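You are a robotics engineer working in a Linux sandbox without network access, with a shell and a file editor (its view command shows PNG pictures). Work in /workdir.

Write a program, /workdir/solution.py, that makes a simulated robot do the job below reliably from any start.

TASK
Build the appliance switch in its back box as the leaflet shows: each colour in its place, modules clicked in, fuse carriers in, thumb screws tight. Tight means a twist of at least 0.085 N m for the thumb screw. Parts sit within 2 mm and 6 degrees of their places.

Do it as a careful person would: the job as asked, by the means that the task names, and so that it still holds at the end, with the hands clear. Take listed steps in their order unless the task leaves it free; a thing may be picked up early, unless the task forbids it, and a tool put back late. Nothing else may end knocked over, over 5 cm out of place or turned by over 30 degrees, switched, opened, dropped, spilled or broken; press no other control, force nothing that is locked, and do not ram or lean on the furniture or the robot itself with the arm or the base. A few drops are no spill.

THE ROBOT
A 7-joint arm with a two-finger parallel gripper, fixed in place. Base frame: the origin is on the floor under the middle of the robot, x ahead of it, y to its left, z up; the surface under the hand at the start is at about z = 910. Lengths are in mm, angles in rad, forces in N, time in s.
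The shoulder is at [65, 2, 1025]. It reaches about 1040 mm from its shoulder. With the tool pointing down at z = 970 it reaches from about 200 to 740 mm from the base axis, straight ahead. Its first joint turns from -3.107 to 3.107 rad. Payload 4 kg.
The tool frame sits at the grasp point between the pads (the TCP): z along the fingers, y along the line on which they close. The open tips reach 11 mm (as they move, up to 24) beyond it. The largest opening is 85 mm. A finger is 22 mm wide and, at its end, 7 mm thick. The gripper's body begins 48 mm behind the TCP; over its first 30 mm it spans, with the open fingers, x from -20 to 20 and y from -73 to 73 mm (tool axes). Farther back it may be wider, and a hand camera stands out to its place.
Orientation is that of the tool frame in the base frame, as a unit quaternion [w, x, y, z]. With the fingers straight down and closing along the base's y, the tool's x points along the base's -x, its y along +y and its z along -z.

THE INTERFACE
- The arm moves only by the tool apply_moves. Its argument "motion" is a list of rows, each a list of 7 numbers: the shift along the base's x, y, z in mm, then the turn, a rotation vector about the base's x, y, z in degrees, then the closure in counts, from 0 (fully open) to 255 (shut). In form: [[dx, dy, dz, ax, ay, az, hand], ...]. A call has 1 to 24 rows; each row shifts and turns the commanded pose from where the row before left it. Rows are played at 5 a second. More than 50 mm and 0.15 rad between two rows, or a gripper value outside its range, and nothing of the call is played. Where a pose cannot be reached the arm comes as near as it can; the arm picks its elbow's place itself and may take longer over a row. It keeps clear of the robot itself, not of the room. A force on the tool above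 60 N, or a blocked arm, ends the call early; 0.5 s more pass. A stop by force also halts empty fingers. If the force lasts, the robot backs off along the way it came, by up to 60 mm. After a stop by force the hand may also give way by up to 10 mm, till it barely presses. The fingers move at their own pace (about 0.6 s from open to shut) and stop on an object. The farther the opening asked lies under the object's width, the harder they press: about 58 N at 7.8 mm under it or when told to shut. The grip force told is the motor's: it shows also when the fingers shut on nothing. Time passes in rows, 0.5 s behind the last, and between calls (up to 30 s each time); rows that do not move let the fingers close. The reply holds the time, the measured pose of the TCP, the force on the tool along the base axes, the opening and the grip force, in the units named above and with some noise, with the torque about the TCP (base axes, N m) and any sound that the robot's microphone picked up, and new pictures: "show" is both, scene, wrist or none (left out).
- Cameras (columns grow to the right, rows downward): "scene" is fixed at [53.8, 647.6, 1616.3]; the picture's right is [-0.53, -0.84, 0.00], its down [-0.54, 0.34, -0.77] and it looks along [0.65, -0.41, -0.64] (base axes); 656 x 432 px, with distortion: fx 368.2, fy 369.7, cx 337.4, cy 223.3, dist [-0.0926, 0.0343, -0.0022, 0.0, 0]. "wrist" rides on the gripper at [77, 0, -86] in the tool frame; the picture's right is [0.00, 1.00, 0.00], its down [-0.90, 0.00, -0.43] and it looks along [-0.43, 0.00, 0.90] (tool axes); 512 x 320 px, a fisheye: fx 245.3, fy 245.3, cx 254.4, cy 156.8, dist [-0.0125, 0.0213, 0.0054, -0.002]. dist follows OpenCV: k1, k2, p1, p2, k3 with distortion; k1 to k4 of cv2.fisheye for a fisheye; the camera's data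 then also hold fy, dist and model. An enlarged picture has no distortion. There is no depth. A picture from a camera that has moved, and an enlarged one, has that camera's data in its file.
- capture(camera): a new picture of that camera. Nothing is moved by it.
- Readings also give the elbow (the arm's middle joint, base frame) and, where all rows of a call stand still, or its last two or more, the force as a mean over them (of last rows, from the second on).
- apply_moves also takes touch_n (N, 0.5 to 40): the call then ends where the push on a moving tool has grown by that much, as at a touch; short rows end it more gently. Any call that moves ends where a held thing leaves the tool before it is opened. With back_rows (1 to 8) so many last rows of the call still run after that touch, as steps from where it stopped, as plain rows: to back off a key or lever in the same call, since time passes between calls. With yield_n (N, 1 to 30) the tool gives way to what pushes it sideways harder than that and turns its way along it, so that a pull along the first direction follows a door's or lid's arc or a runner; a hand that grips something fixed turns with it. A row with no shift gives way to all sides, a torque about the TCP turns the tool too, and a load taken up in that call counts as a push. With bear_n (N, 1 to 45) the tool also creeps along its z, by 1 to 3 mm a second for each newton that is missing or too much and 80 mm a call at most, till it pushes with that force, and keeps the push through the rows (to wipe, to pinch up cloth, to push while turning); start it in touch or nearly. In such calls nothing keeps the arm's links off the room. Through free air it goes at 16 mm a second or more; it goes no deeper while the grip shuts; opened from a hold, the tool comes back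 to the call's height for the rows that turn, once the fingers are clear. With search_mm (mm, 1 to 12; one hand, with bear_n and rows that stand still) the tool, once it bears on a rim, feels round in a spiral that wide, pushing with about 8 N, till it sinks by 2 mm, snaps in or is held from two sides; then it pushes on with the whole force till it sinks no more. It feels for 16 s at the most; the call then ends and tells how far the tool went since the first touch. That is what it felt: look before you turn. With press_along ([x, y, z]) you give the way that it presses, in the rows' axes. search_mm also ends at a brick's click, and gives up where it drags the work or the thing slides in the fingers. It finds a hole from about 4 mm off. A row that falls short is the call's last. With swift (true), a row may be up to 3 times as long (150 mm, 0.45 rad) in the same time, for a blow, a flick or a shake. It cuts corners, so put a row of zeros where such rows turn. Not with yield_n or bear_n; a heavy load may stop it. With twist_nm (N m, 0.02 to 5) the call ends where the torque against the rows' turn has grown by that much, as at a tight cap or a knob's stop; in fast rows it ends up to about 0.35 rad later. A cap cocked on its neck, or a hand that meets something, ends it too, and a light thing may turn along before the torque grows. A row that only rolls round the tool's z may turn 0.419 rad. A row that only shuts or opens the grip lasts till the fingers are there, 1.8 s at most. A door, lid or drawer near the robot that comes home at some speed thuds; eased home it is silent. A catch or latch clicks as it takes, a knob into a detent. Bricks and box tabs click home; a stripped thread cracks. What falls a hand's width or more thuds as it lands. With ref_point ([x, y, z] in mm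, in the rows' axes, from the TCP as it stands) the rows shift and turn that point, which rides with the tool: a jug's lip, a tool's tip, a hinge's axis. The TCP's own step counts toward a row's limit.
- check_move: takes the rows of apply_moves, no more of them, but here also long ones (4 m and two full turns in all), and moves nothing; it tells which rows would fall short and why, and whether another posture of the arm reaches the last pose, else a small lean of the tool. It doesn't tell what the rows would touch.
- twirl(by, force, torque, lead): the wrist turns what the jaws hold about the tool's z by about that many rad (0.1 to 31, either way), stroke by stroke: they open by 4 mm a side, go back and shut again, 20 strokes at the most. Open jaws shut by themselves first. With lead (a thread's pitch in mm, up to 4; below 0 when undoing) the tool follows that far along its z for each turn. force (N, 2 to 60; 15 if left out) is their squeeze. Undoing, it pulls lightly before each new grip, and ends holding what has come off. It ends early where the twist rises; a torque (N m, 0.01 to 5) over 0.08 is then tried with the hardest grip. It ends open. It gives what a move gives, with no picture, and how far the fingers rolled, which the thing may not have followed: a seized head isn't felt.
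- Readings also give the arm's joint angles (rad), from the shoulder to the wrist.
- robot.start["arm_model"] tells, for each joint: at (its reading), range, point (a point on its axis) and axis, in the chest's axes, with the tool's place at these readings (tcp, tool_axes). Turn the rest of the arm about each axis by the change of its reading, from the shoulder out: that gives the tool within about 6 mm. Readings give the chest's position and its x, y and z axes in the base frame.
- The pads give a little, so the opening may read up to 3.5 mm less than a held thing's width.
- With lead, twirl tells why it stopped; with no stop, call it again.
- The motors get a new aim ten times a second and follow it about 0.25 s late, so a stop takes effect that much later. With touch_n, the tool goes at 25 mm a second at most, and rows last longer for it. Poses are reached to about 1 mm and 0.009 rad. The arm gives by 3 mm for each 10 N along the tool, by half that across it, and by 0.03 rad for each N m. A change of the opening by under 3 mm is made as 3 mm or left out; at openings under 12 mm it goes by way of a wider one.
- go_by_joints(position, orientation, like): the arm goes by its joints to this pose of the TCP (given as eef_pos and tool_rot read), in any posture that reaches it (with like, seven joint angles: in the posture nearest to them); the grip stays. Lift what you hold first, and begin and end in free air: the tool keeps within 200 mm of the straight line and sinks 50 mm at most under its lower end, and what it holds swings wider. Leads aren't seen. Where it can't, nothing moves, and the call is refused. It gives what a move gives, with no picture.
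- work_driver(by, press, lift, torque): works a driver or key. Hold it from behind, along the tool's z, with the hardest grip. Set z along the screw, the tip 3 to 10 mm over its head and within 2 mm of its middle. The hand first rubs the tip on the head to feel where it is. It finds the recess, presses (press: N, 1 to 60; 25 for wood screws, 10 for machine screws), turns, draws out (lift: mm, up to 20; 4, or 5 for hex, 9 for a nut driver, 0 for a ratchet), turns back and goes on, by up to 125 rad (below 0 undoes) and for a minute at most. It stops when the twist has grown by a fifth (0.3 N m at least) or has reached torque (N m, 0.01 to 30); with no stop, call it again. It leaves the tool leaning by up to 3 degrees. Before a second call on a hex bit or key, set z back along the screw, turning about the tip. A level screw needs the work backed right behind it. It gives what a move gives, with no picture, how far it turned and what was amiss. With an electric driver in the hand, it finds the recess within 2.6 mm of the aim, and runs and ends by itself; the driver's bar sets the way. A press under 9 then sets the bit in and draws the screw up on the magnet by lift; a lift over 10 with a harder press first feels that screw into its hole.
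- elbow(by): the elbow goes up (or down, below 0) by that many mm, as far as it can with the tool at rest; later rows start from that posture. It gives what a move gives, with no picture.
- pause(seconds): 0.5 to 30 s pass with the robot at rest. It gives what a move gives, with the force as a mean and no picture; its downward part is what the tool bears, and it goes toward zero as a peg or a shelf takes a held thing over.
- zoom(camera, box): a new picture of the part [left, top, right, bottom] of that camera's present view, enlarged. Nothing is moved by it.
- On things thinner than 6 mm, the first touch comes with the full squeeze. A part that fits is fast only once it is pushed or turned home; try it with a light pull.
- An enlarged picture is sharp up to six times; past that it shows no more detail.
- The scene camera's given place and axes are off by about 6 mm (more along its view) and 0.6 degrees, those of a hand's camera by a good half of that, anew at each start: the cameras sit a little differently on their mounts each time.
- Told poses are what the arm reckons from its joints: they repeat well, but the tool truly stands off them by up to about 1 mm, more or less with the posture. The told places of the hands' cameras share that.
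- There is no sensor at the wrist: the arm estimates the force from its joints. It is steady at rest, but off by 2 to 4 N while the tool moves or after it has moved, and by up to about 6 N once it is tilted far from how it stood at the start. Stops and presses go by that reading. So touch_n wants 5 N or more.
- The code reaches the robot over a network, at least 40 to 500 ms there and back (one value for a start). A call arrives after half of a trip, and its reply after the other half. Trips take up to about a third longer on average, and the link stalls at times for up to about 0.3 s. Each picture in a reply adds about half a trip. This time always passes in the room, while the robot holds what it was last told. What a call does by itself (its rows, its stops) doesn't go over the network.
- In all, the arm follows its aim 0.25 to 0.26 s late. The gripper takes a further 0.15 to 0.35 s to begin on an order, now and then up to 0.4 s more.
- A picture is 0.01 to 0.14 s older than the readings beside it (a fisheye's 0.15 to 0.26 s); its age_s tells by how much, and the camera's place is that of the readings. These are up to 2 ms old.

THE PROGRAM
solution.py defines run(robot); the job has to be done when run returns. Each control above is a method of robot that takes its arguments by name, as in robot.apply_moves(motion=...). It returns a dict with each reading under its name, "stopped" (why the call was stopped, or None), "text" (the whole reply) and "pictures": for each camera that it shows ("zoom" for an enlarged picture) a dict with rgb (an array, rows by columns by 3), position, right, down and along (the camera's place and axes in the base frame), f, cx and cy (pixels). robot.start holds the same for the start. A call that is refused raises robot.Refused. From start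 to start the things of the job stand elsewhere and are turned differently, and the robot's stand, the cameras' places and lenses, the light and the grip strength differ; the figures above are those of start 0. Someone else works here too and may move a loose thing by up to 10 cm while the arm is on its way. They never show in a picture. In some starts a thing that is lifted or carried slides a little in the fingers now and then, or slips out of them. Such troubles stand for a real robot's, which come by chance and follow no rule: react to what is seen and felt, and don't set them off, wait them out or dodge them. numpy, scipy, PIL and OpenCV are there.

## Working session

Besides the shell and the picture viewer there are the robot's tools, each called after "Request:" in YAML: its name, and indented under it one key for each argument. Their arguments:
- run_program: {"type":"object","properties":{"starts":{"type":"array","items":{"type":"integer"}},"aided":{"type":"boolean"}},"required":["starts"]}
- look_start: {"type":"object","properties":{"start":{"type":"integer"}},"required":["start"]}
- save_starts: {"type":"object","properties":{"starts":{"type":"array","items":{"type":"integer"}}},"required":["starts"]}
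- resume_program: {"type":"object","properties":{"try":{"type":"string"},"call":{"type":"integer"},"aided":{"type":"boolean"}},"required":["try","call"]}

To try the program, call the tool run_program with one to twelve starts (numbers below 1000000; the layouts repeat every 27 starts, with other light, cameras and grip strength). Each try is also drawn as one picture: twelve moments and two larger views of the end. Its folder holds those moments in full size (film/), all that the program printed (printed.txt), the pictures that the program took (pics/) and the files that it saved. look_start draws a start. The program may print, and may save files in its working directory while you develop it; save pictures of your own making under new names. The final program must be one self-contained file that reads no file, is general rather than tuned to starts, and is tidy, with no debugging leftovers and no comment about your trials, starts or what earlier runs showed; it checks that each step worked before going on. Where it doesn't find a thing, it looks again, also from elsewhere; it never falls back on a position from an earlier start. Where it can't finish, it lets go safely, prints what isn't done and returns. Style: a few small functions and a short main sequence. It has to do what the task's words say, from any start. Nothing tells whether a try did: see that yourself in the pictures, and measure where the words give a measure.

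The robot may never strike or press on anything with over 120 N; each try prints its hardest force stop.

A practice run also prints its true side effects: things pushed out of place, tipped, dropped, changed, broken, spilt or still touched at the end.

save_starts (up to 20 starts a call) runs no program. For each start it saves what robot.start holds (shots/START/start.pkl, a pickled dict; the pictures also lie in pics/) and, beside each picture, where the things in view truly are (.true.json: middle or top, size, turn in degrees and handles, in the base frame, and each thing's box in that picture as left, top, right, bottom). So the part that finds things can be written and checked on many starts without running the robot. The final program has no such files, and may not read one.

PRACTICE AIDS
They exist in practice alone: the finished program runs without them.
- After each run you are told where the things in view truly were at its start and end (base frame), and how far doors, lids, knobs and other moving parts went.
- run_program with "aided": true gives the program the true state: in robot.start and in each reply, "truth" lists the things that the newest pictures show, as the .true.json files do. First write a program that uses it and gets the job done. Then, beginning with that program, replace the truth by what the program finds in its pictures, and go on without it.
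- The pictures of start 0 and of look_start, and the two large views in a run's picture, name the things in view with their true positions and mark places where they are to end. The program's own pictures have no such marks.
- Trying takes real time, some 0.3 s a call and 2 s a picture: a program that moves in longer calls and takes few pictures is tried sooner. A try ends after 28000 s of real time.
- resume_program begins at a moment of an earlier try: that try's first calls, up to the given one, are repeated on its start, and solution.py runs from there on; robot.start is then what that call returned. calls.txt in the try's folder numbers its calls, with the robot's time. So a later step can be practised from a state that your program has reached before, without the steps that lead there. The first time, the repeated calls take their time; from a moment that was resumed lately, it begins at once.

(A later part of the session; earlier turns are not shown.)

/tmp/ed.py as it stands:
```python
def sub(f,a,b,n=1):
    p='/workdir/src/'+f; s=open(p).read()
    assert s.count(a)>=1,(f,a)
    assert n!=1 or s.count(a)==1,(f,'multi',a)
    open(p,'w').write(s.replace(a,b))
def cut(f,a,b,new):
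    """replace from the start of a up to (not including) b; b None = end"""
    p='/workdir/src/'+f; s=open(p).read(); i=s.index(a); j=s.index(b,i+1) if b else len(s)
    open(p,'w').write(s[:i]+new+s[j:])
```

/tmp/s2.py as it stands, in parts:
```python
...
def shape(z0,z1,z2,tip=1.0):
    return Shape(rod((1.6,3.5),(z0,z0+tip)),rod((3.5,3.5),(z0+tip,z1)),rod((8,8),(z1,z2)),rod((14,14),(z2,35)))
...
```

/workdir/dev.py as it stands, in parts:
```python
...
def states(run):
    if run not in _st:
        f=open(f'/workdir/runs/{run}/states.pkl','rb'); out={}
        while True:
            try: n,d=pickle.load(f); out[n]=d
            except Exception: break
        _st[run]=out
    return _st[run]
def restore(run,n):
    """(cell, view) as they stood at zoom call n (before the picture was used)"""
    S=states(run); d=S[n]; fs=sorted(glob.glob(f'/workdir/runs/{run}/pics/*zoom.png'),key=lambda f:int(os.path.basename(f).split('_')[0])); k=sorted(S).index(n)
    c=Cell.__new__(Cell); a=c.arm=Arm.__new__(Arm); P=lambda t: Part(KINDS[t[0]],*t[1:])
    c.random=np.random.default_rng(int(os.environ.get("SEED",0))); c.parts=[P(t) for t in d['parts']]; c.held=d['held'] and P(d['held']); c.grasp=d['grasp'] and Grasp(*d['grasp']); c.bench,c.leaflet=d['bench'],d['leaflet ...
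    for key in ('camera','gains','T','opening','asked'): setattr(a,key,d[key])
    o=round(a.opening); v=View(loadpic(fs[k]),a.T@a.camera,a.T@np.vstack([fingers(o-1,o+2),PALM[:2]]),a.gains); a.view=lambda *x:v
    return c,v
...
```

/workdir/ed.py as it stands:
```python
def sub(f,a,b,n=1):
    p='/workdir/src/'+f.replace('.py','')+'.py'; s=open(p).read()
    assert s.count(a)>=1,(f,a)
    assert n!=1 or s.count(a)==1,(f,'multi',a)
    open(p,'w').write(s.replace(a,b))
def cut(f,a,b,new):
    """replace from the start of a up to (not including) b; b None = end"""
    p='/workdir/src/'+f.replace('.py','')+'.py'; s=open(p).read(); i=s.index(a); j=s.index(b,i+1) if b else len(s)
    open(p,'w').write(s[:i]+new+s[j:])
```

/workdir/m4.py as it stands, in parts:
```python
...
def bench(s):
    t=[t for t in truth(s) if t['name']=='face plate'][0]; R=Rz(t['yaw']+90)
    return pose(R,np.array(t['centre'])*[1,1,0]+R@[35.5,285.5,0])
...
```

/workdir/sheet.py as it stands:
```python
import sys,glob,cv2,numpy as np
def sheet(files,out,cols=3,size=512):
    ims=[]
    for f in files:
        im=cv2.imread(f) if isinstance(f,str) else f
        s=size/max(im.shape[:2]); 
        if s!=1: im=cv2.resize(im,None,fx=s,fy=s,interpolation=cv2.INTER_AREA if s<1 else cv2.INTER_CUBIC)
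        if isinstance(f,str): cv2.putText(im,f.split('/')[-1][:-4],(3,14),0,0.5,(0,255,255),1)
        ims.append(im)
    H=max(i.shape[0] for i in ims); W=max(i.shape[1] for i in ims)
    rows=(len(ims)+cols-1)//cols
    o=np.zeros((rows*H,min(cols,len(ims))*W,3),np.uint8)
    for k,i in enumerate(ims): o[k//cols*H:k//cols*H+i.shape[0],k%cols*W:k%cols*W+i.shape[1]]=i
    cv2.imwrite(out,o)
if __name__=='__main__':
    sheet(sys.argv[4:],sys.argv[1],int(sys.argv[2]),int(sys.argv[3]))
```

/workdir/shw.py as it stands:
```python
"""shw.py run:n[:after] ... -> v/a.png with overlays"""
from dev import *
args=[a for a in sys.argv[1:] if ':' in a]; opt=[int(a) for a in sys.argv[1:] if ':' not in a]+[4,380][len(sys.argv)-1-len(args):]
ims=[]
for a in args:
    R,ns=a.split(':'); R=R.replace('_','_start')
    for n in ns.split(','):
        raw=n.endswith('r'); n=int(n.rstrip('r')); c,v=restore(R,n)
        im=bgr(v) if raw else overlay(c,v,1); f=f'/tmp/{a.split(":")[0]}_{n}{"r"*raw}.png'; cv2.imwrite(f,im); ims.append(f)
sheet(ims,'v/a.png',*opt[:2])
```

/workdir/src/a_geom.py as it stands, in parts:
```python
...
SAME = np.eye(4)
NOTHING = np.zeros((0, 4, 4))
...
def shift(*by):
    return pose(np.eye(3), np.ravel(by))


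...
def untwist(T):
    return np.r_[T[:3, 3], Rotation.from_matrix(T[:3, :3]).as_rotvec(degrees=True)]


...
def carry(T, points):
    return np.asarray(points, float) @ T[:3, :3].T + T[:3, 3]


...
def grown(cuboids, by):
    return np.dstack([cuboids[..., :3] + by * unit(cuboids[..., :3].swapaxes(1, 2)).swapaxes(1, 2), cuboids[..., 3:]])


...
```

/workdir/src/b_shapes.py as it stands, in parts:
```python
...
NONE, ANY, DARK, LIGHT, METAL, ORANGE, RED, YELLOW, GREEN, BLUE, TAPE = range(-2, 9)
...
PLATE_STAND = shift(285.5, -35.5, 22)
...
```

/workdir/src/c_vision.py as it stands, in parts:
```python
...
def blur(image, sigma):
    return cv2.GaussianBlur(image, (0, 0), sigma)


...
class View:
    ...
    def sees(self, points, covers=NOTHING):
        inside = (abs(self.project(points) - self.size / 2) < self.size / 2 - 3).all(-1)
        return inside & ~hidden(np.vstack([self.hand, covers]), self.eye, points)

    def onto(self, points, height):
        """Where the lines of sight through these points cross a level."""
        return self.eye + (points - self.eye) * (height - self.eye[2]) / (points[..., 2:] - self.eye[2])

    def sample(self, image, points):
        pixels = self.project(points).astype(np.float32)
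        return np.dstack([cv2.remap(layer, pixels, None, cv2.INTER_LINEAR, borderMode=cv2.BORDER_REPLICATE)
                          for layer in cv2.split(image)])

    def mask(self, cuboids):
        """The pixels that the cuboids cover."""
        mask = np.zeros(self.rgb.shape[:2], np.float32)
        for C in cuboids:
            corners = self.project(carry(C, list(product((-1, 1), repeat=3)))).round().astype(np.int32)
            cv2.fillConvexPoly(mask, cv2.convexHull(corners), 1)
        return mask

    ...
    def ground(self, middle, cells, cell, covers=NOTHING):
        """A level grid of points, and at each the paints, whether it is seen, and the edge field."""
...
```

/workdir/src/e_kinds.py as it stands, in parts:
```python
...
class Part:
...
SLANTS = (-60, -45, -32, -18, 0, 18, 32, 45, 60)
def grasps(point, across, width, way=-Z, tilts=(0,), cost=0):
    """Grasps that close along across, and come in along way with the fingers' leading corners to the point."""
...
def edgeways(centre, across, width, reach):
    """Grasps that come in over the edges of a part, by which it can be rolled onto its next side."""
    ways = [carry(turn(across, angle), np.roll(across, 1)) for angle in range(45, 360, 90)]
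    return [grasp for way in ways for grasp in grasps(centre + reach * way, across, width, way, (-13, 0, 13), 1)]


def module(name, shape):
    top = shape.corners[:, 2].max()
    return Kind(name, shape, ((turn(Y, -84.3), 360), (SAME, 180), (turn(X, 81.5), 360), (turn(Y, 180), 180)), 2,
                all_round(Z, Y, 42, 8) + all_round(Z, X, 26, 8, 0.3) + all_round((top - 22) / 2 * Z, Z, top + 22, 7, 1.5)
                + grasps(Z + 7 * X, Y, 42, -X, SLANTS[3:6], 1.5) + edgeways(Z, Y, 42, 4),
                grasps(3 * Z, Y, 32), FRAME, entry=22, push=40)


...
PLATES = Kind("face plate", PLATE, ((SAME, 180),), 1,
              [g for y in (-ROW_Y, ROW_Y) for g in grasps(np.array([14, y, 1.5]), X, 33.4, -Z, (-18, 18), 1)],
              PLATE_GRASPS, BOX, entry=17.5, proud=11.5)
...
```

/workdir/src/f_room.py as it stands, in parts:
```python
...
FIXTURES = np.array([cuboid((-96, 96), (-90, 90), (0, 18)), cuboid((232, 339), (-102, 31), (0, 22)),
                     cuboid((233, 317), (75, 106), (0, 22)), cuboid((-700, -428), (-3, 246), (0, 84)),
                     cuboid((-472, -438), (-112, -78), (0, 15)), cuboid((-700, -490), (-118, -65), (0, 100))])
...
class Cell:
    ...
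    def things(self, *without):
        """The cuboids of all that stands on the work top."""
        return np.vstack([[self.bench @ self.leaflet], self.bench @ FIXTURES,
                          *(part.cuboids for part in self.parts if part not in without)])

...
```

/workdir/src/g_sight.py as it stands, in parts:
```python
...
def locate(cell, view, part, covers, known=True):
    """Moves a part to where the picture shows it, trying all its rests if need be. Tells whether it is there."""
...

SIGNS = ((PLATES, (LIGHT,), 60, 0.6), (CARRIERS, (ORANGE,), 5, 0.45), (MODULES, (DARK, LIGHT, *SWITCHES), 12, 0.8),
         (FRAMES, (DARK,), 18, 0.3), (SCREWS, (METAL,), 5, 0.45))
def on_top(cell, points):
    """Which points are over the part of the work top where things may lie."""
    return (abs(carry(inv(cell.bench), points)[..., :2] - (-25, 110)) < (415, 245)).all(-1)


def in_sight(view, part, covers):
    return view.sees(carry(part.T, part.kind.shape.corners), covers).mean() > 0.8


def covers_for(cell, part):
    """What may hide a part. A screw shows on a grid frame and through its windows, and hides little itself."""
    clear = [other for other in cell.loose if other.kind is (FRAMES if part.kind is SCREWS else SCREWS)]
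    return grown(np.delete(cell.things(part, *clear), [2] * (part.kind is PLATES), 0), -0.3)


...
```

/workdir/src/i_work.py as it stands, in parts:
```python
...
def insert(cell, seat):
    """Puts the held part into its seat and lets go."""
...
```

```bash
cd /workdir && cat src/j_main.py src/z_dev.py; cat /tmp/t2.py; cat /tmp/n2.py; cat dev.py | head -80; cat /tmp/extra.py
```

```text
# ---------------------------------------------------------------- the job

PATIENCE = 12  # attempts at each step; one in which no part is found counts as three


def get_clear(cell):
    """Lifts the hand, and lays down what it still holds."""
    cell.rise()
    with suppress(Trouble):
        check_grip(cell)
    if cell.held:
        lay_down(cell)
    cell.arm.straighten()


def recover(cell, kind):
    """Gets the hand free, and looks for what is missing: on the box, on the work top and among the other things."""
    get_clear(cell)
    search_box(cell)
    views = survey(cell)
    for sign in missing(cell):
        if alike(sign[0], kind) and views:
            search_clutter(cell, views, sign)
            survey(cell, cell.random.choice((-60, 60)))


def choose(cell, kind, seat, proud):
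    """The part for a seat: one that is in it to within proud, else the nearest that has not failed too often."""
    for part in cell.parts:
        x, y, z = carry(inv(seat), part.T[:3, 3])
        if part.kind is kind and np.hypot(x, y) < 3 and abs(z) < proud and part.T[2, 2] > 0.97:
            part.T, part.seated, part.fallen = seat, True, False
            return part
    parts = [part for part in cell.loose if part.kind is kind or part.kind is MODULES and kind.host is FRAME]
    if not parts:
        for part in cell.loose:
            part.sure = part.sure and not alike(part.kind, kind)
        raise Trouble(f"no {kind.name} was found")
    return min(parts, key=lambda part: (part.faults // 2, not part.fallen, part.kind is not kind, not part.sure,
                                        norm((part.T - seat)[:3, 3])))


def fit_part(cell, kind, seat):
    """Does one step of the leaflet, and tries again where something goes wrong."""
    attempts = 0
    while True:
        part = None
        try:
            if attempts:
                recover(cell, kind)
            part = choose(cell, kind, seat, kind.entry - 1 if attempts < 5 else kind.proud + 2)
            if part.fallen and not part.sure:
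                move_part(cell, part)
                check_doubts(cell)
                part = choose(cell, kind, seat, 0)
            if not part.seated:
                move_part(cell, part, seat)
            return secure(cell, part)
        except Exception as trouble:
            log('TROUBLE', trouble, '' if isinstance(trouble, Trouble) else __import__('traceback').format_exc())  # dev
            attempts += 1 if part else 3
            if part:
                part.faults += 1
            if attempts > PATIENCE:
                raise Trouble(trouble) from trouble


def run(robot):
    cell, steps = Cell(robot), list(STEPS)
    try:
        find_bench(cell)
        place_leaflet(cell)
        cell.at_first = survey(cell, thorough=True)
        cell.before = overview(cell)
        while steps:
            fit_part(cell, steps[0][0], cell.bench @ steps[0][1])
            steps.pop(0)
    except Trouble as trouble:
        print(f"Stopped, as {trouble}. Not fitted:", ", ".join(kind.name for kind, _ in steps))
    with suppress(Trouble):
        get_clear(cell)
import pickle, time
np.set_printoptions(precision=2, suppress=True, linewidth=220)
LOG = open('log.txt', 'w')
class Spy:
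    n = 0; t = 0; truth = []
    def __init__(self, robot):
        self.robot, self.start, self.Refused = robot, robot.start, robot.Refused
        self.file = open('calls.pkl', 'wb'); self.keep('start', {}, robot.start)
    def keep(self, name, kw, r):
        Spy.t = r.get('t', Spy.t); Spy.truth = r.get('truth') or Spy.truth
        r = dict(r); r['pictures'] = {k: {a: b for a, b in p.items() if a != 'rgb'} for k, p in r.get('pictures', {}).items()}
        pickle.dump((Spy.n, name, kw, r), self.file); self.file.flush()
    def __getattr__(self, name):
        def call(**kw):
            Spy.n += 1; Spy.last = name, {k: v for k, v in kw.items() if k not in ('motion', 'position', 'orientation', 'like')}, len(kw.get('motion', ''))
            dump()
            r = getattr(self.robot, name)(**kw); self.keep(name, kw, r); return r
        return call
def log(*a): print(f'[{Spy.n} {Spy.t:.0f}s]', *(round(float(x), 2) if isinstance(x, (float, np.floating)) else x for x in a), file=LOG, flush=True)
def note(a):
    r = a.reply; known = ('t:','eef_pos','tool_rot','wrist_force','moment','opening','grip_force','joint','elbow','chest','mean force','stopped in','truth')
    log('   .', getattr(Spy, 'last', ''), r['eef_pos'], 'F', r['wrist_force'], 'op', r['opening'], 'q3', r['joint angles'][2], ' | '.join(l for l in r['text'].split('\n') if not l.startswith(known))[:200] if Spy.n else '')
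_run = run
def run(robot):
    _run(Spy(robot)); log('end, cpu', time.process_time())
def show(cell, p):
    s = f"{p.kind.name} {carry(inv(cell.bench), p.middle).round(1)} up {p.T[2,:3].round(1)} m {getattr(p,'match',0):.2f} s {getattr(p,'support',0):.2f} {getattr(p,'share','')}"
    T = [t for t in Spy.truth if p.kind.name.split()[-1] in t['name']]
    if T:
        t = min(T, key=lambda t: norm(t['centre'] - p.middle)); s += f" | {t['name'][:6]} err {(p.middle - t['centre']).round(1)}"
    return s
STATES = open('states.pkl', 'wb')
def dump():
    c = globals().get('CELL'); f = lambda p: (p.kind.name, p.T, p.seated, p.sure)
    if c and Spy.last[0] == 'zoom':
        pickle.dump((Spy.n, dict(parts=[f(p) for p in c.parts], held=c.held and f(c.held), grasp=c.grasp and (c.grasp.T, c.grasp.width, c.grasp.cost), bench=c.bench, leaflet=c.leaflet,
                    camera=c.arm.camera, gains=c.arm.gains, T=c.arm.T, opening=c.arm.opening, asked=c.arm.asked, lens={k: (v if k != 'rgb' else v[..., :1] * 0) for k, v in c.arm.lens.items()} if Spy.n < 12 else None)), STATES); STATES.flush()
from dev import *
import dev
dev.log=lambda *a:print(*a) if 'plate' in str(a) else None
for n in (400,404,406,435,437):
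    c,v=restore('024_start113',n); t0=time.time(); observe(c,v); print(n,round(time.time()-t0))
import sys
ARGS=sys.argv[1:]
sys.argv=['','lib']
exec(open('/tmp/rum.py').read())
import dev
for a in ARGS:
    R,_,n0=a.replace('_','_start').partition(':')
    n,before,name=max((c for c in cases(R) if c[0]<=int(n0)),key=lambda c:c[0])
    G['SIGNS0']=G.setdefault('SIGNS0',SIGNS)
    c,vs=replay(R,n,before,name); p=c.parts[-1]
    if not p.fallen: continue
    kind,seat=next((k,s) for k,s in STEPS if alike(k,p.kind) and not any(q.seated and alike(q.kind,k) and norm((q.T-c.bench@s)[:3,3])<5 for q in c.parts))
    t0=time.time(); hop=plan(c,p,c.bench@seat)
    if hop:
        tool=p.T@hop[0].T; rows=way_out(c,p,tool)
        print('   plan width',hop[0].width,'cost',hop[0].cost,'last',hop[2],'clear',round(clearance(c,p,tool,hop[0].width),1),'tilt',round(np.degrees(np.arccos(-tool[2,2]))),'out',len(rows),(rows[-1]-tool)[:3,3].round(),'sure',p.sure,round(time.time()-t0))
    else: print('   no plan',round(time.time()-t0))
    f=Fake(0); f.T=c.arm.aim=c.arm.T; c.arm.robot=f; dev.log=lambda *a:print('     ',*a)
    t0=time.time()
    try: nudge(c,p)
    except Trouble as e: print('     ',e,round(time.time()-t0))
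import pickle,sys,json,glob,time,os
sys.path.insert(0,'/workdir')
def _load():
    for f in sorted(glob.glob('/workdir/src/[a-y]_*.py')):
        exec(compile(open(f).read(),f,'exec'),globals())
_load()
from sheet import sheet
np.set_printoptions(precision=2,suppress=True,linewidth=200)
def start(s): return pickle.load(open(f'/workdir/shots/{s}/start.pkl','rb'))
def truth(s):
    out=[]
    for f in sorted(glob.glob(f'/workdir/shots/{s}/pics/*.true.json')):
        j=json.load(open(f))
        for t in (j if isinstance(j,list) else j['things']):
            if not any(t['name']==o['name'] and t['centre']==o['centre'] for o in out): out.append(t)
    return out
def true_bench(s):
    p=[t for t in truth(s) if t['name']=='face plate'][0]
    return shift(*p['centre'][:2],910)@turn(Z,p['yaw'])@shift(-285.5,35.5,0)
def tpose(t):
    n=t['name']; c=np.array(t['centre']); R=turn(Z,t['yaw'])
    if 'module' in n: sh=FUSE if 'fuse' in n else SWITCH; R=R@turn(Y,-t['tilt'])
    elif 'screw' in n: sh=SCREW; R=R@turn(X,t['tilt'])
    else: sh={'grid frame':FRAME,'fuse carrier':CARRIER,'face plate':PLATE}[n]
    return sh,shift(c)@R@shift(-sh.middle)
def loadpic(f):
    f=f[:-4] if f.endswith('.png') else f
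    d=json.load(open(f+'.json')); d['rgb']=cv2.imread(f+'.png')[:,:,::-1].copy(); return d
def pinhole(p):
    p=dict(p); K=np.array([[p['f'],0,p['cx']],[0,p['fy'],p['cy']],[0,0,1]]); K2=K.copy(); K2[1,1]=p['f']
    if p['model']=='radial': p['rgb']=cv2.undistort(p['rgb'],K,np.array(p['dist'],float),None,K2)
    else:
        K2[0,0]=K2[1,1]=p['f']=200; p['rgb']=cv2.fisheye.undistortImage(p['rgb'],K,np.array(p['dist'],float),None,K2)
    return p
def bgr(view): return np.clip(view.rgb*255,0,255).astype(np.uint8)[:,:,::-1].copy()
def draw(im,view,shape,T,col=(0,255,0)):
    s=im.shape[1]/view.size[0]
    for u in (view.project(carry(T,shape.outline(carry(inv(T),view.eye))[0]))+.5)*s-.5:
        if abs(u).max()<4000: cv2.circle(im,(int(u[0]*16),int(u[1]*16)),6,col,-1,cv2.LINE_AA,4)
    return im
def wire(im,view,cuboids,col=(0,255,255)):
    s=im.shape[1]/view.size[0]; C=np.array(list(product((-1,1),repeat=3)))
    for B in cuboids:
        P=carry(B,C)
        for i in range(8):
            for j in range(i):
                if abs(C[i]-C[j]).sum()==2:
                    Q=P[i]+(P[j]-P[i])*np.linspace(0,1,20)[:,None]; Q=Q[(Q-view.eye)@view.T[:3,2]>15]
                    if len(Q)>1: cv2.line(im,*[tuple((view.project(q)*s).clip(-3e4,3e4).astype(int).tolist()) for q in (Q[0],Q[-1])],col,1,cv2.LINE_AA)
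    return im
def log(*a): pass
def note(a): pass
def calls(run):
    run=glob.glob(f'/workdir/runs/{run}')[0]; out=[]; f=open(run+'/calls.pkl','rb')
    while True:
        try: out.append(pickle.load(f))
        except Exception: break
    return out
class Fake:
    """Kinematic stand-in."""
    class Refused(Exception): pass
    def __init__(s,k):
        s.start=start(k); s.T=pose(Rotation.from_quat(np.roll(s.start['tool_rot'],-1)).as_matrix(),s.start['eef_pos']); s.o=85; s.t=0; s.cam=inv(s.T)@camera_pose(s.start['pictures']['wrist'])
    def reply(s): return dict(stopped=None,text='',t=s.t,eef_pos=s.T[:3,3].copy(),tool_rot=np.roll(Rotation.from_matrix(s.T[:3,:3]).as_quat(),1),opening=s.o,wrist_force=[0,0,0],**{'joint angles':joints_for(s.T)})
    def apply_moves(s,motion,**k):
        for r in motion:
            assert norm(r[:3])<=50 and norm(r[3:6])<=8.59,r
            s.T=pose((turn(r[3:6])@s.T)[:3,:3],s.T[:3,3]+r[:3]); s.o=(255-r[6])/3; s.t+=.2
        s.t+=.7; return s.reply()
    def go_by_joints(s,position,orientation,like): s.T=pose(Rotation.from_quat(np.roll(orientation,-1)).as_matrix(),position); return s.reply()
    def zoom(s,camera,box):
        C=s.T@s.cam; return dict(pictures=dict(zoom=dict(rgb=np.zeros((64,64,3),np.uint8),position=C[:3,3],right=C[:3,0],down=C[:3,1],along=C[:3,2],f=50,cx=32,cy=32)))
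def tool(r): return pose(Rotation.from_quat(np.roll(r['tool_rot'],-1)).as_matrix(),r['eef_pos'])
def views(run,mount=SAME,only=None):
    """[View with .n .truth .tool] of a run"""
    C=calls(run); fs=sorted(glob.glob(f'/workdir/runs/{run}/pics/*zoom.png'),key=lambda f:int(os.path.basename(f).split('_')[0])); out=[]; k=0
    w=wood_colour(np.float32(loadpic(glob.glob(f'/workdir/runs/{run}/pics/000_wrist.png')[0])['rgb']/255)); gains=WOOD*w[1]/w
    cam=inv(tool(C[0][3]))@camera_pose(C[0][3]['pictures']['wrist'])@mount
    for n,name,kw,r in C:
        if 'eef_pos' in r: T,o=tool(r),round(r['opening'])
PLANS = [({0,1,3,5,7,9}, 10), ({10,11,12,13,14,15,16}, 17), ({11,12,13,14,15,16}, 17)]
class Injector:
    """dev: lets the held part fall during some carries to the box"""
    def __init__(s, robot):
        s.robot, s.start, s.Refused = robot, robot.start, robot.Refused
        s.rng = np.random.default_rng(int(robot.start['pictures']['wrist']['rgb'].sum()) % 9999); s.done = set()
        globals()['INJECT'], globals()['LAST'] = PLANS[int(s.rng.integers(len(PLANS)))]; log('PLAN', INJECT)
    def __getattr__(s, name): return getattr(s.robot, name)
    def apply_moves(s, motion, **kw):
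        c = CELL; step = STEP[0]
        if c.held and not kw and step in INJECT and step not in s.done and c.held.kind is STEPS[step][0]:
            P = carry(inv(c.bench), carry(c.arm.aim @ c.held.T, c.held.kind.shape.middle) + np.cumsum(np.array(motion)[:, :3], 0))
            ok = np.nonzero((abs(P[:, :2]) < 85).all(1) & (P[:, 2] > 68) & (norm(np.array(motion)[:, :3], axis=1) > 1))[0]
            if len(ok):
                k = int(s.rng.choice(ok)); s.done.add(step); h = motion[0][6]
                log('INJECT', step, c.held.kind.name, P[k])
                s.robot.apply_moves(motion=motion[:k + 1])
                r = s.robot.apply_moves(motion=[[0] * 6 + [max(0, h - 50)]] * 4 + [[0] * 6 + [h]] * 4)
                return dict(r, stopped='the held thing left the tool')
        return s.robot.apply_moves(motion=motion, **kw)
_run0 = run
def run(robot): _run0(Injector(robot))
_fit_part = fit_part; STEP = [-1]
def fit_part(cell, kind, seat):
    STEP[0] += 1
    if STEP[0] >= LAST: raise Trouble('test over')
    _fit_part(cell, kind, seat); log('DONE', STEP[0])
```

```bash
cd /workdir && sed -n 80,140p dev.py; grep TROUBLE runs/024_start113/log.txt | head; awk -F'[][ ]' '$2>=380 && $2<=440' runs/024_start113/log.txt | grep -v "\]    \." | cut -c1-170 | head -50; python3 shw.py 024_113:400,404,406,435,437 3 500
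```

```text
        if 'eef_pos' in r: T,o=tool(r),round(r['opening'])
        if name=='zoom':
            if only is None or only(k,n):
                v=View(loadpic(fs[k]),T@cam,T@np.vstack([fingers(o-1,o+2),PALM[:2]]),gains); v.n,v.truth,v.tool,v.o=n,r.get('truth'),T,o; out.append(v)
            k+=1
    return out
def show(cell,p): return f"{p.kind.name} {carry(inv(cell.bench), p.middle).round(1)} m {getattr(p,'match',0):.2f} s {getattr(p,'support',0):.2f}"
KINDS={k.name:k for k in [k for k,_ in STEPS]+[MODULES,BOXES]}
_st={}
def states(run):
    if run not in _st:
        f=open(f'/workdir/runs/{run}/states.pkl','rb'); out={}
        while True:
            try: n,d=pickle.load(f); out[n]=d
            except Exception: break
        _st[run]=out
    return _st[run]
def restore(run,n):
    """(cell, view) as they stood at zoom call n (before the picture was used)"""
    S=states(run); d=S[n]; fs=sorted(glob.glob(f'/workdir/runs/{run}/pics/*zoom.png'),key=lambda f:int(os.path.basename(f).split('_')[0])); k=sorted(S).index(n)
    c=Cell.__new__(Cell); a=c.arm=Arm.__new__(Arm); P=lambda t: Part(KINDS[t[0]],*t[1:])
    c.random=np.random.default_rng(int(os.environ.get("SEED",0))); c.parts=[P(t) for t in d['parts']]; c.held=d['held'] and P(d['held']); c.grasp=d['grasp'] and Grasp(*d['grasp']); c.bench,c.leaflet=d['bench'],d['leaflet']
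    for key in ('camera','gains','T','opening','asked'): setattr(a,key,d[key])
    o=round(a.opening); v=View(loadpic(fs[k]),a.T@a.camera,a.T@np.vstack([fingers(o-1,o+2),PALM[:2]]),a.gains); a.view=lambda *x:v
    return c,v
def overlay(c,v,scale=1,text=''):
    im=cv2.resize(bgr(v),None,fx=scale,fy=scale)
    for p in c.parts+([Part(c.held.kind,c.arm.T@c.held.T)] if c.held else []):
        if (p.middle-v.eye)@v.T[:3,2]>40 and abs(v.project(p.middle)-256).max()<400:
            pts=carry(p.T,p.kind.shape.outline(carry(inv(p.T),v.eye))[0]); pts=pts[v.sees(pts,grown(c.things(p),-.3))]
            for u in (v.project(pts)+.5)*scale-.5: cv2.circle(im,(int(u[0]*16),int(u[1]*16)),8,(255,255,0) if p.seated else (0,255,0),-1,cv2.LINE_AA,4)
    cv2.putText(im,str(text),(3,16),0,.55,(0,255,255),1); return im
[212 443s] TROUBLE the move was stopped: stopped in row 10: the held thing left the tool; the commanded pose is now the measured one 
[379 787s] TROUBLE the move was stopped: stopped in row 5: the held thing left the tool; the commanded pose is now the measured one 
[443 961s] TROUBLE no face plate was found 
[509 1184s] TROUBLE no face plate was found 
[575 1416s] TROUBLE no face plate was found 
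[639 1641s] TROUBLE no face plate was found 
[382 790s] rummage face plate 0.0 [ 62.41 -63.38  49.04]
[384 792s] rummage face plate 0.0 [-34.91  63.92  48.85]
[386 794s]   seen fuse carrier [-138.9  170.6   11.2] up [0. 0. 1.] m 0.77 s 0.74 ([0.13, 0.02], 0.5) | fuse c err [-0.7  0.2 -0.2]
[386 794s]   seen fuse carrier [-133.2  -28.    11.5] up [0. 0. 1.] m 0.75 s 0.67 ([0.15, 0.01], 0.38) | fuse c err [-0.4  0.1  0.2]
[386 794s]   seen thumb screw [ 88.8 152.5   6.5] up [-0.  1.  0.] m 0.49 s 0.60  | thumb  err [-0.3  1.4  0.2]
[386 794s]   seen thumb screw [150.4 -41.    6.7] up [0. 1. 0.] m 0.64 s 0.65  | thumb  err [-193.7  -60.6    0.3]
[388 797s]   seen fuse carrier [-138.5  171.6   11. ] up [0. 0. 1.] m 0.75 s 0.74 ([0.13, 0.02], 0.5) | fuse c err [ 0.3 -0.2 -0.3]
[388 797s]   seen fuse carrier [-341.8  -94.2   11.9] up [-0. -0.  1.] m 0.72 s 0.74 ([0.16, -0.0], 0.47) | fuse c err [-0.  -0.5  0.5]
[388 797s]   seen fuse carrier [-300.4 -106.9   12. ] up [0. 0. 1.] m 0.71 s 0.72 ([0.16, 0.01], 0.42) | fuse c err [0.4 0.1 0.7]
[388 797s]   seen fuse carrier [-133.3  -27.3   11.4] up [0. 0. 1.] m 0.75 s 0.68 ([0.15, 0.01], 0.38) | fuse c err [0.4 0.2 0.1]
[390 800s]   seen fuse carrier [-342.6  -94.7   11.8] up [-0. -0.  1.] m 0.68 s 0.63 ([0.16, -0.0], 0.47) | fuse c err [-0.5  0.3  0.5]
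[390 800s]   seen fuse carrier [-301.4 -106.9   12. ] up [0. 0. 1.] m 0.69 s 0.71 ([0.16, 0.01], 0.42) | fuse c err [0.4 1.1 0.7]
[394 805s]   seen fuse carrier [-138.5  171.5   11. ] up [0. 0. 1.] m 0.78 s 0.66 ([0.13, 0.02], 0.5) | fuse c err [ 0.1 -0.2 -0.4]
[396 807s]   seen fuse carrier [-139.4  170.5   11. ] up [0. 0. 1.] m 0.74 s 0.69 ([0.13, 0.02], 0.5) | fuse c err [-0.9  0.7 -0.4]
[396 807s]   seen thumb screw [ 89.3 153.2   6.5] up [-0.  1.  0.] m 0.56 s 0.57  | thumb  err [0.4 0.9 0.2]
[398 810s]   seen thumb screw [ 90.  155.4   6.5] up [-0.  1.  0.] m 0.66 s 0.60  | thumb  err [2.6 0.3 0.2]
[406 822s]   seen thumb screw [ 89.6 153.3   6.4] up [-0.  1.  0.] m 0.59 s 0.54  | thumb  err [0.5 0.7 0.1]
[406 822s]   seen thumb screw [152.5 -40.2   6.7] up [0. 1. 0.] m 0.61 s 0.50  | thumb  err [-192.9  -62.7    0.4]
[406 822s] rummage face plate 0.3 [-39.42 245.53  50.86]
[411 835s] rummaged first 16 [0.15, 0.14, 0.14]
[411 835s] rummaged next [0.15]
[411 835s] rummaged next [0.16]
[411 835s] rummaged [0.16, 0.15, 0.15] 0.16
[411 835s] rummage face plate 0.3 [123.17 243.83  53.76]
[416 848s] rummaged first 4 [0.35, 0.33, 0.05]
[416 848s] rummaged next [0.36]
[416 848s] rummaged next [0.37]
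[416 848s] rummaged [0.37, 0.36, 0.35] 0.37
[416 848s] rummage face plate 0.3 [-234.72  255.91   61.17]
[421 894s] rummaged first 5 [0.13, 0.12, 0.09]
[421 894s] rummaged next [0.19]
[421 894s] rummaged next [0.24]
[421 894s] rummaged [0.24, 0.19, 0.18] 0.23
[423 927s]   seen fuse carrier [-138.3  171.3   11. ] up [0. 0. 1.] m 0.73 s 0.79 ([0.13, 0.02], 0.5) | fuse c err [-0.1 -0.4 -0.4]
[425 930s]   seen fuse carrier [-137.6  172.2   11. ] up [0. 0. 1.] m 0.71 s 0.75 ([0.13, 0.02], 0.5) | fuse c err [ 0.8 -1.1 -0.4]
[427 933s]   seen fuse carrier [-342.1  -94.7   11.8] up [-0.  0.  1.] m 0.78 s 0.77 ([0.16, -0.0], 0.47) | fuse c err [-0.5 -0.2  0.5]
[427 933s]   seen fuse carrier [-300.7 -107.2   12.1] up [0. 0. 1.] m 0.74 s 0.71 ([0.16, 0.01], 0.42) | fuse c err [0.  0.3 0.7]
[427 933s]   seen fuse carrier [-133.2  -27.2   11.4] up [ 0. -0.  1.] m 0.72 s 0.83 ([0.15, 0.01], 0.38) | fuse c err [0.4 0.1 0. ]
[429 936s]   seen fuse carrier [-138.9  172.8   10.8] up [0. 0. 1.] m 0.73 s 0.74 ([0.13, 0.02], 0.5) | fuse c err [ 1.5  0.2 -0.5]
[429 936s]   seen fuse carrier [-342.3  -94.5   11.8] up [-0.  0.  1.] m 0.73 s 0.76 ([0.16, -0.0], 0.47) | fuse c err [-0.4 -0.   0.5]
[429 936s]   seen fuse carrier [-301.  -107.2   12. ] up [0. 0. 1.] m 0.77 s 0.63 ([0.16, 0.01], 0.42) | fuse c err [0.1 0.6 0.7]
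[429 936s]   seen fuse carrier [-133.6  -27.    11.5] up [ 0. -0.  1.] m 0.72 s 0.82 ([0.15, 0.01], 0.38) | fuse c err [0.6 0.4 0.1]
[431 939s]   seen fuse carrier [-139.2  171.2   10.5] up [0. 0. 1.] m 0.75 s 0.73 ([0.13, 0.02], 0.5) | fuse c err [-0.2  0.5 -0.9]
[431 939s]   seen fuse carrier [-133.5  -27.9   11.4] up [0. 0. 1.] m 0.73 s 0.83 ([0.15, 0.01], 0.38) | fuse c err [-0.2  0.3  0. ]
[431 939s]   seen thumb screw [ 87.3 151.9   6.3] up [-0.  1.  0.] m 0.42 s 0.59  | thumb  err [-0.9  3.  -0. ]
[431 939s]   seen thumb screw [151.9 -39.6   6.7] up [0. 1. 0.] m 0.59 s 0.56  | thumb  err [-192.3  -62.1    0.3]
[433 942s]   seen thumb screw [ 88.7 153.    6.4] up [-0.  1.  0.] m 0.41 s 0.61  | thumb  err [0.2 1.6 0.1]
[433 942s]   seen thumb screw [149.9 -41.8   6.5] up [ 0.  1. -0.] m 0.64 s 0.61  | thumb  err [-194.5  -60.1    0.1]
[435 947s]   seen thumb screw [152.5 -40.4   6.5] up [ 0.  1. -0.] m 0.67 s 0.68  | thumb  err [-193.1  -62.7    0.1]
```

View /workdir/v/a.png

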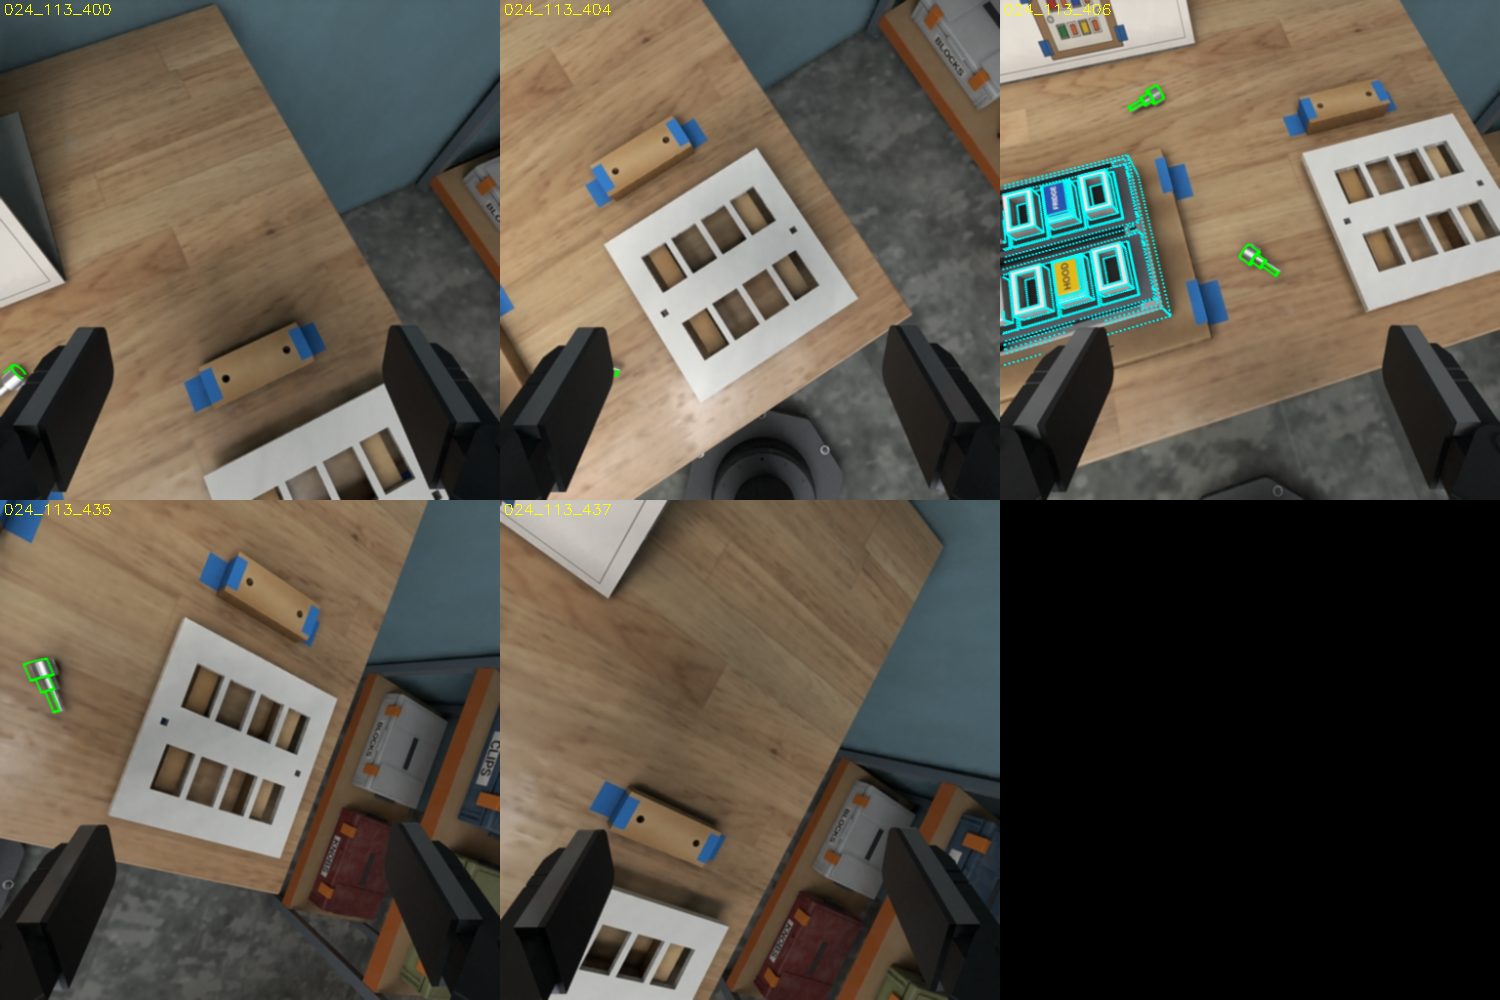

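```bash
cd /workdir && cat > /tmp/t3.py <<'E'
from dev import *
import dev
for n in (404,435,406):
    cell,view=restore('024_start113',n)
    kind,paints,size,least=SIGNS[0]
    level=cell.bench[2,3]; shape=kind.shape
    grid = view.ground(view.onto(view.eye + view.T[:3, 2], level), 130, 2)[0]
    free = view.sees(grid) & on_top(cell, grid)
    signs=view.paints[..., paints].max(2)
    part=Part(kind,SAME); covers=covers_for(cell,part)
    heat = view.sample(signs * (1 - view.mask(grown(covers, 3))), grid)[..., 0] * free
    for s in (60,45,30):
        h=blur(heat,s/3); seed=grid[np.unravel_index(h.argmax(), h.shape)]
        print(n,s,h.max(),carry(inv(cell.bench),seed))
    part.T = shift(view.onto(seed, level + 8) - shape.middle)
    print(locate(cell,view,part,covers,False),part.match,part.support,untwist(inv(cell.bench@PLATE_STAND)@part.T),in_sight(view,part,NOTHING))
E
./rx /tmp/t3.py
```

```text
404 60 0.5589738 [285.89 -30.82  -0.  ]
404 45 0.5883086 [257.89 -32.75  -0.  ]
404 30 0.6821901 [237.89 -32.71  -0.  ]
True 0.74204206 0.7988377086773707 [ 0.38  0.74  0.69 -0.96 -0.07  0.16] True
435 60 0.57761216 [307.32 -32.28  -0.  ]
435 45 0.6165427 [331.32 -32.33  -0.  ]
435 30 0.71169794 [347.31 -34.37  -0.  ]
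True 0.7263064 0.7026153520188916 [ 0.87  1.14  0.53 -1.17 -0.23  0.3 ] True
406 60 0.5935514 [297.84 -17.42  -0.  ]
406 45 0.62948954 [285.84 -21.39  -0.  ]
406 30 0.7148904 [339.83 -23.51  -0.  ]
True 0.70688987 0.7425828712908645 [ 0.59  1.12  0.45 -0.96 -0.1   0.36] True
```

```bash
cd /workdir && cat > /tmp/e5.py <<'E'
from ed import *
sub('g_sight','''    return grown(np.delete(cell.things(part, *clear), [2] * (part.kind is PLATES), 0), -0.3)
''','''    covers = cell.things(part, *clear)
    if part.kind is PLATES:  # it lies above all the fixtures
        covers = np.delete(covers, np.s_[1:1 + len(FIXTURES)], 0)
    return grown(covers, -0.3)
''')
sub('g_sight','(PLATES, (LIGHT,), 60, 0.6)','(PLATES, (LIGHT,), 60, 0.45)')
sub('e_kinds','''SLANTS[3:6], 1.5) + edgeways(Z, Y, 42, 4),
''','''SLANTS[3:6], 1.5) + edgeways(Z, Y, 42, 4)
                + [g for y in (-10, 0, 10) for g in grasps(y * Y + 6 * Z, X, 21, -Z, SLANTS[1:-1], 2)],
''')
E
./rx /tmp/e5.py; ./rx /tmp/t2.py; ./rx /tmp/n2.py 024_116:613 2>&1 | tail; cat /tmp/rum.py; cat /tmp/reg.py
```

```text
400 1
  new face plate [285.9 -34.7  26.7] m 0.75 s 0.80
404 1
  new face plate [286.1 -34.3  26.5] m 0.74 s 0.74
406 1
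  new face plate [286.3 -34.3  26.5] m 0.74 s 0.70
435 1
437 1
start116:609 module seed [-13. -28.  20.] sup [27] [0.71, 0.71, 0.71] [0.7] truth [-13. -33.  57.] tilt 33 fuse module err 0.9 tilt 32 cpu 25
   plan width 21 cost 2 last False clear 5.2 tilt 0 out 5 [ 0.  0. 45.] sure True 1
      nudge fuse module [-13.7 -33.5  56.7] m 0.00 s 0.00 [  0.23 -60.     0.  ] -208.5332537859523 17.0
      the fuse module lay where it could not be gripped 1
"""replay of search_box: rum.py 021_27:465 ..."""
from dev import *
import dev,re
G=dev.__dict__
def cases(R):
    L=[l for l in open(f'runs/{R}/log.txt') if ']    .' not in l]; S=states(R); out=[]; before=None
    for l in L:
        n=int(l[1:].split()[0]) if l[0]=='[' else 0
        if ('] plan' in l and before is None) or '] DONE' in l: before=max(k for k in S if k<=n) if before is None or 'stands' in prev or True else before
        m=re.search(r'\] rummage (\D+) ([\d.]+) \[(.*)\]',l)
        if m and float(m[2])>=.25 and n in S and abs(carry(inv(S[n]['bench']),(S[n]['T']@S[n]['camera'])[:3,3])-carry(inv(S[before]['bench']),(S[before]['T']@S[before]['camera'])[:3,3])).max()<3: out.append((n,before,m[1]))
        prev=l
    return out
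def replay(R,n,before,name):
    S=states(R); c,v=restore(R,n); c.before=restore(R,before)[1]; ns=[k for k in sorted(S) if k>n][:2]; sides=[restore(R,k)[1] for k in ns]; it=iter(sides*5)
    c.look=lambda *a,**k:next(it); G['overview']=lambda c:v; sign=next(s for s in SIGNS if s[0].name==name); N=iter([[sign]]*(1+[s[0] for s in SIGNS].index(sign[0]))); G["missing"]=lambda c,*a:next(N,[])
    OUT=[]; G['log']=lambda *a:OUT.append(a); old=list(c.parts); t0=time.time(); search_box(c)
    new=[p for p in c.parts if p not in old]; C={k:r for k,_,_,r in calls(R)}
    T=[t for k in [n]+ns for t in C[k].get('truth') or [] if name.split()[-1] in t['name'] and not any(norm(p.middle-t['centre'])<5 and alike(p.kind,sign[0]) for p in old)]
    t=min(T,key=lambda t:norm(carry(inv(c.bench),t['centre'])[:2]),default=None)
    s=f"{R[4:]}:{n} {name} seed {OUT[0][3].round()} sup {[a[1] for a in OUT if a[0]=='rummaged first']} {[a[-1][0] if a[-1] else 0 for a in OUT if a[0] in ('rummaged first','rummaged next')]} {[round(float(a[2]),2) for a in OUT if a[0]=='rummaged']} "
    if t: s+=f"truth {carry(inv(c.bench),t['centre']).round()} tilt {t['tilt']} "
    for p in new: s+=f"{p.kind.name} err {norm(p.middle-t['centre']) if t else -1:.1f} tilt {np.degrees(np.arccos(p.T[2,2])):.0f}"
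    print(s,f'cpu {time.time()-t0:.0f}',flush=True); return c,[v]+sides
if sys.argv[1:] and sys.argv[1]!='lib':
  for a in sys.argv[1:]:
    R,_,ns=a.replace('_','_start').partition(':'); last=None
    for n,before,name in cases(R):
        if (str(n) in ns.split(',')) if ns else before!=last: replay(R,n,before,name)
        last=before
from dev import *
import dev
for R in sys.argv[1:]:
    S=states(R); ns=[n for n in sorted(S) if len(S[n]['parts'])>=2]
    L=[l for l in open(f'runs/{R}/log.txt') if '] plan ' in l]; end=int(L[0][1:].split()[0])
    ns=[n for n in ns if n<=end]; c,_=restore(R,ns[0]); c.leaflet=S[ns[-1]]['leaflet']; t0=time.time()
    for n in ns[1:]:
        _,v=restore(R,n); observe(c,v)
    T=[t for t in truth(int(R.split('start')[1])) if any(k.name in t['name'] for k,_ in STEPS)]; out=[]; errs=[]; sup=[]
    for p in c.loose:
        t=min(T,key=lambda t:norm(t['centre']-p.middle)); e=norm(t['centre']-p.middle)
        if e>6 or p.kind.name not in t['name']: out.append(f"{show(c,p)} ({t['name']} {e:.0f})")
        else: errs.append(e)
    print(R,len(c.loose),'unsure',sum(not p.sure for p in c.loose),f'err {max(errs):.1f} cpu {time.time()-t0:.0f}',out)
```

```bash
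cd /workdir && grep -n "TROUBLE\|nudge\|fallen\|INJECT" runs/024_start110/log.txt | cut -c1-200 | tail -14; grep -n "TROUBLE\|nudge\|fallen\|INJECT" runs/024_start119/log.txt | cut -c1-200 | tail -14;  python3 - <<'E'
import sys; sys.path.insert(0,'/workdir')
from dev import *
for R,n in (('024_start110',596),('024_start119',539),('024_start119',551),('022_start57',754)):
    S=sorted(states(R)); print(R,[k for k in S if abs(k-n)<12])
E
```

```text
1212:[991 2387s] nudge thumb screw [80.9 -0.1 35.2] up [-0.   1.  -0.2] m 0.00 s 0.00  | thumb  err [ 3.7 -3.9 11.4] [30.2  51.85 -0.  ] 41.0 -9.66
1218:[996 2402s] TROUBLE the thumb screw lay where it could not be gripped 
1257:[1036 2467s]   fallen thumb screw [77.5 -3.2 27.3] up [0.8 0.5 0.3] m 0.00 s 0.00  | thumb  err [ 0.5 -0.5  3.5]
1266:[1044 2500s] nudge thumb screw [77.5 -3.2 27.3] up [0.  1.  0.3] m 0.00 s 0.00  | thumb  err [ 0.5 -0.5  3.5] [45.3  77.77 -0.  ] 39.0 -16.84
1272:[1049 2516s] TROUBLE the thumb screw lay where it could not be gripped 
1311:[1089 2582s]   fallen thumb screw [77.4 -2.6 29.1] up [ 0.8 -0.5  0.2] m 0.00 s 0.00  | thumb  err [ 1.1 -0.4  5.3]
1320:[1097 2610s] nudge thumb screw [77.4 -2.6 29.1] up [0.  1.  0.2] m 0.00 s 0.00  | thumb  err [ 1.1 -0.4  5.3] [45.3  77.77 -0.  ] 39.0 -25.99
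1326:[1102 2627s] TROUBLE the thumb screw lay where it could not be gripped 
1361:[1138 2688s]   fallen thumb screw [77.8 -2.2 29.1] up [-0.5  0.9  0.2] m 0.00 s 0.00  | thumb  err [ 1.6 -0.8  5.3]
1362:[1138 2688s] nudge thumb screw [77.8 -2.2 29.1] up [0.  1.  0.2] m 0.00 s 0.00  | thumb  err [ 1.6 -0.8  5.3] [45.3  77.77 -0.  ] 39.0 -22.98
1368:[1143 2720s] TROUBLE the thumb screw lay where it could not be gripped 
1398:[1174 2766s]   fallen thumb screw [77.3 -2.2 28.5] up [0.5 0.8 0.2] m 0.00 s 0.00  | thumb  err [ 1.6 -0.3  4.7]
1399:[1174 2766s] nudge thumb screw [77.3 -2.2 28.5] up [0.  1.  0.2] m 0.00 s 0.00  | thumb  err [ 1.6 -0.3  4.7] [45.3  77.77 -0.  ] 39.0 -26.78
1405:[1179 2798s] TROUBLE the thumb screw lay where it could not be gripped 
933:[623 1848s] nudge thumb screw [-27.2  -0.3  65.4] up [-0.  1.  0.] m 0.00 s 0.00  | thumb  err [-0.5 -1.4  0.2] [30.    0.15 -0.  ] -0.38 17.0
939:[628 1884s] TROUBLE the thumb screw lay where it could not be gripped 
949:[635 1896s]   fallen thumb screw [-27.5   0.2  65.9] up [ 0.6 -0.8  0. ] m 0.00 s 0.00  | thumb  err [-0.  -1.   0.7]
950:[635 1896s] nudge thumb screw [-27.5   0.2  65.9] up [0. 1. 0.] m 0.00 s 0.00  | thumb  err [-0.  -1.   0.7] [30.    0.15 -0.  ] -0.93 17.0
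956:[640 1938s] TROUBLE the thumb screw lay where it could not be gripped 
966:[647 1950s]   fallen thumb screw [-27.5  -0.1  64.5] up [0. 1. 0.] m 0.00 s 0.00  | thumb  err [-0.3 -1.  -0.7]
967:[647 1950s] nudge thumb screw [-27.5  -0.1  64.5] up [-0.  1.  0.] m 0.00 s 0.00  | thumb  err [-0.3 -1.  -0.7] [30.    0.15 -0.  ] -0.62 17.0
973:[652 1993s] TROUBLE the thumb screw lay where it could not be gripped 
983:[659 2005s]   fallen thumb screw [-28.1  -0.1  64.9] up [-1.  -0.1  0. ] m 0.00 s 0.00  | thumb  err [-0.3 -0.4 -0.3]
984:[659 2005s] nudge thumb screw [-28.1  -0.1  64.9] up [0. 1. 0.] m 0.00 s 0.00  | thumb  err [-0.3 -0.4 -0.3] [30.    0.15 -0.  ] -0.65 17.0
990:[664 2040s] TROUBLE the thumb screw lay where it could not be gripped 
1000:[671 2052s]   fallen thumb screw [-28.3  -1.9  65.3] up [0.2 1.  0. ] m 0.00 s 0.00  | thumb  err [-0.1 -1.2  0.1]
1001:[671 2052s] nudge thumb screw [-28.3  -1.9  65.3] up [0. 1. 0.] m 0.00 s 0.00  | thumb  err [-0.1 -1.2  0.1] [30.    0.15 -0.  ] 0.56 16.82
1007:[676 2082s] TROUBLE the thumb screw lay where it could not be gripped 
024_start110 [586, 588, 590, 592, 594, 596, 598, 600, 602, 604]
024_start119 [535, 537, 539, 547, 549]
024_start119 [547, 549, 551, 559, 561]
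022_start57 [750, 752, 754, 762, 764]
```

```bash
cd /workdir && python3 shw.py 024_110:596,598,600 024_119:537,539,551 022_57:750,752,754 3 450
```

```text
(no output)
```

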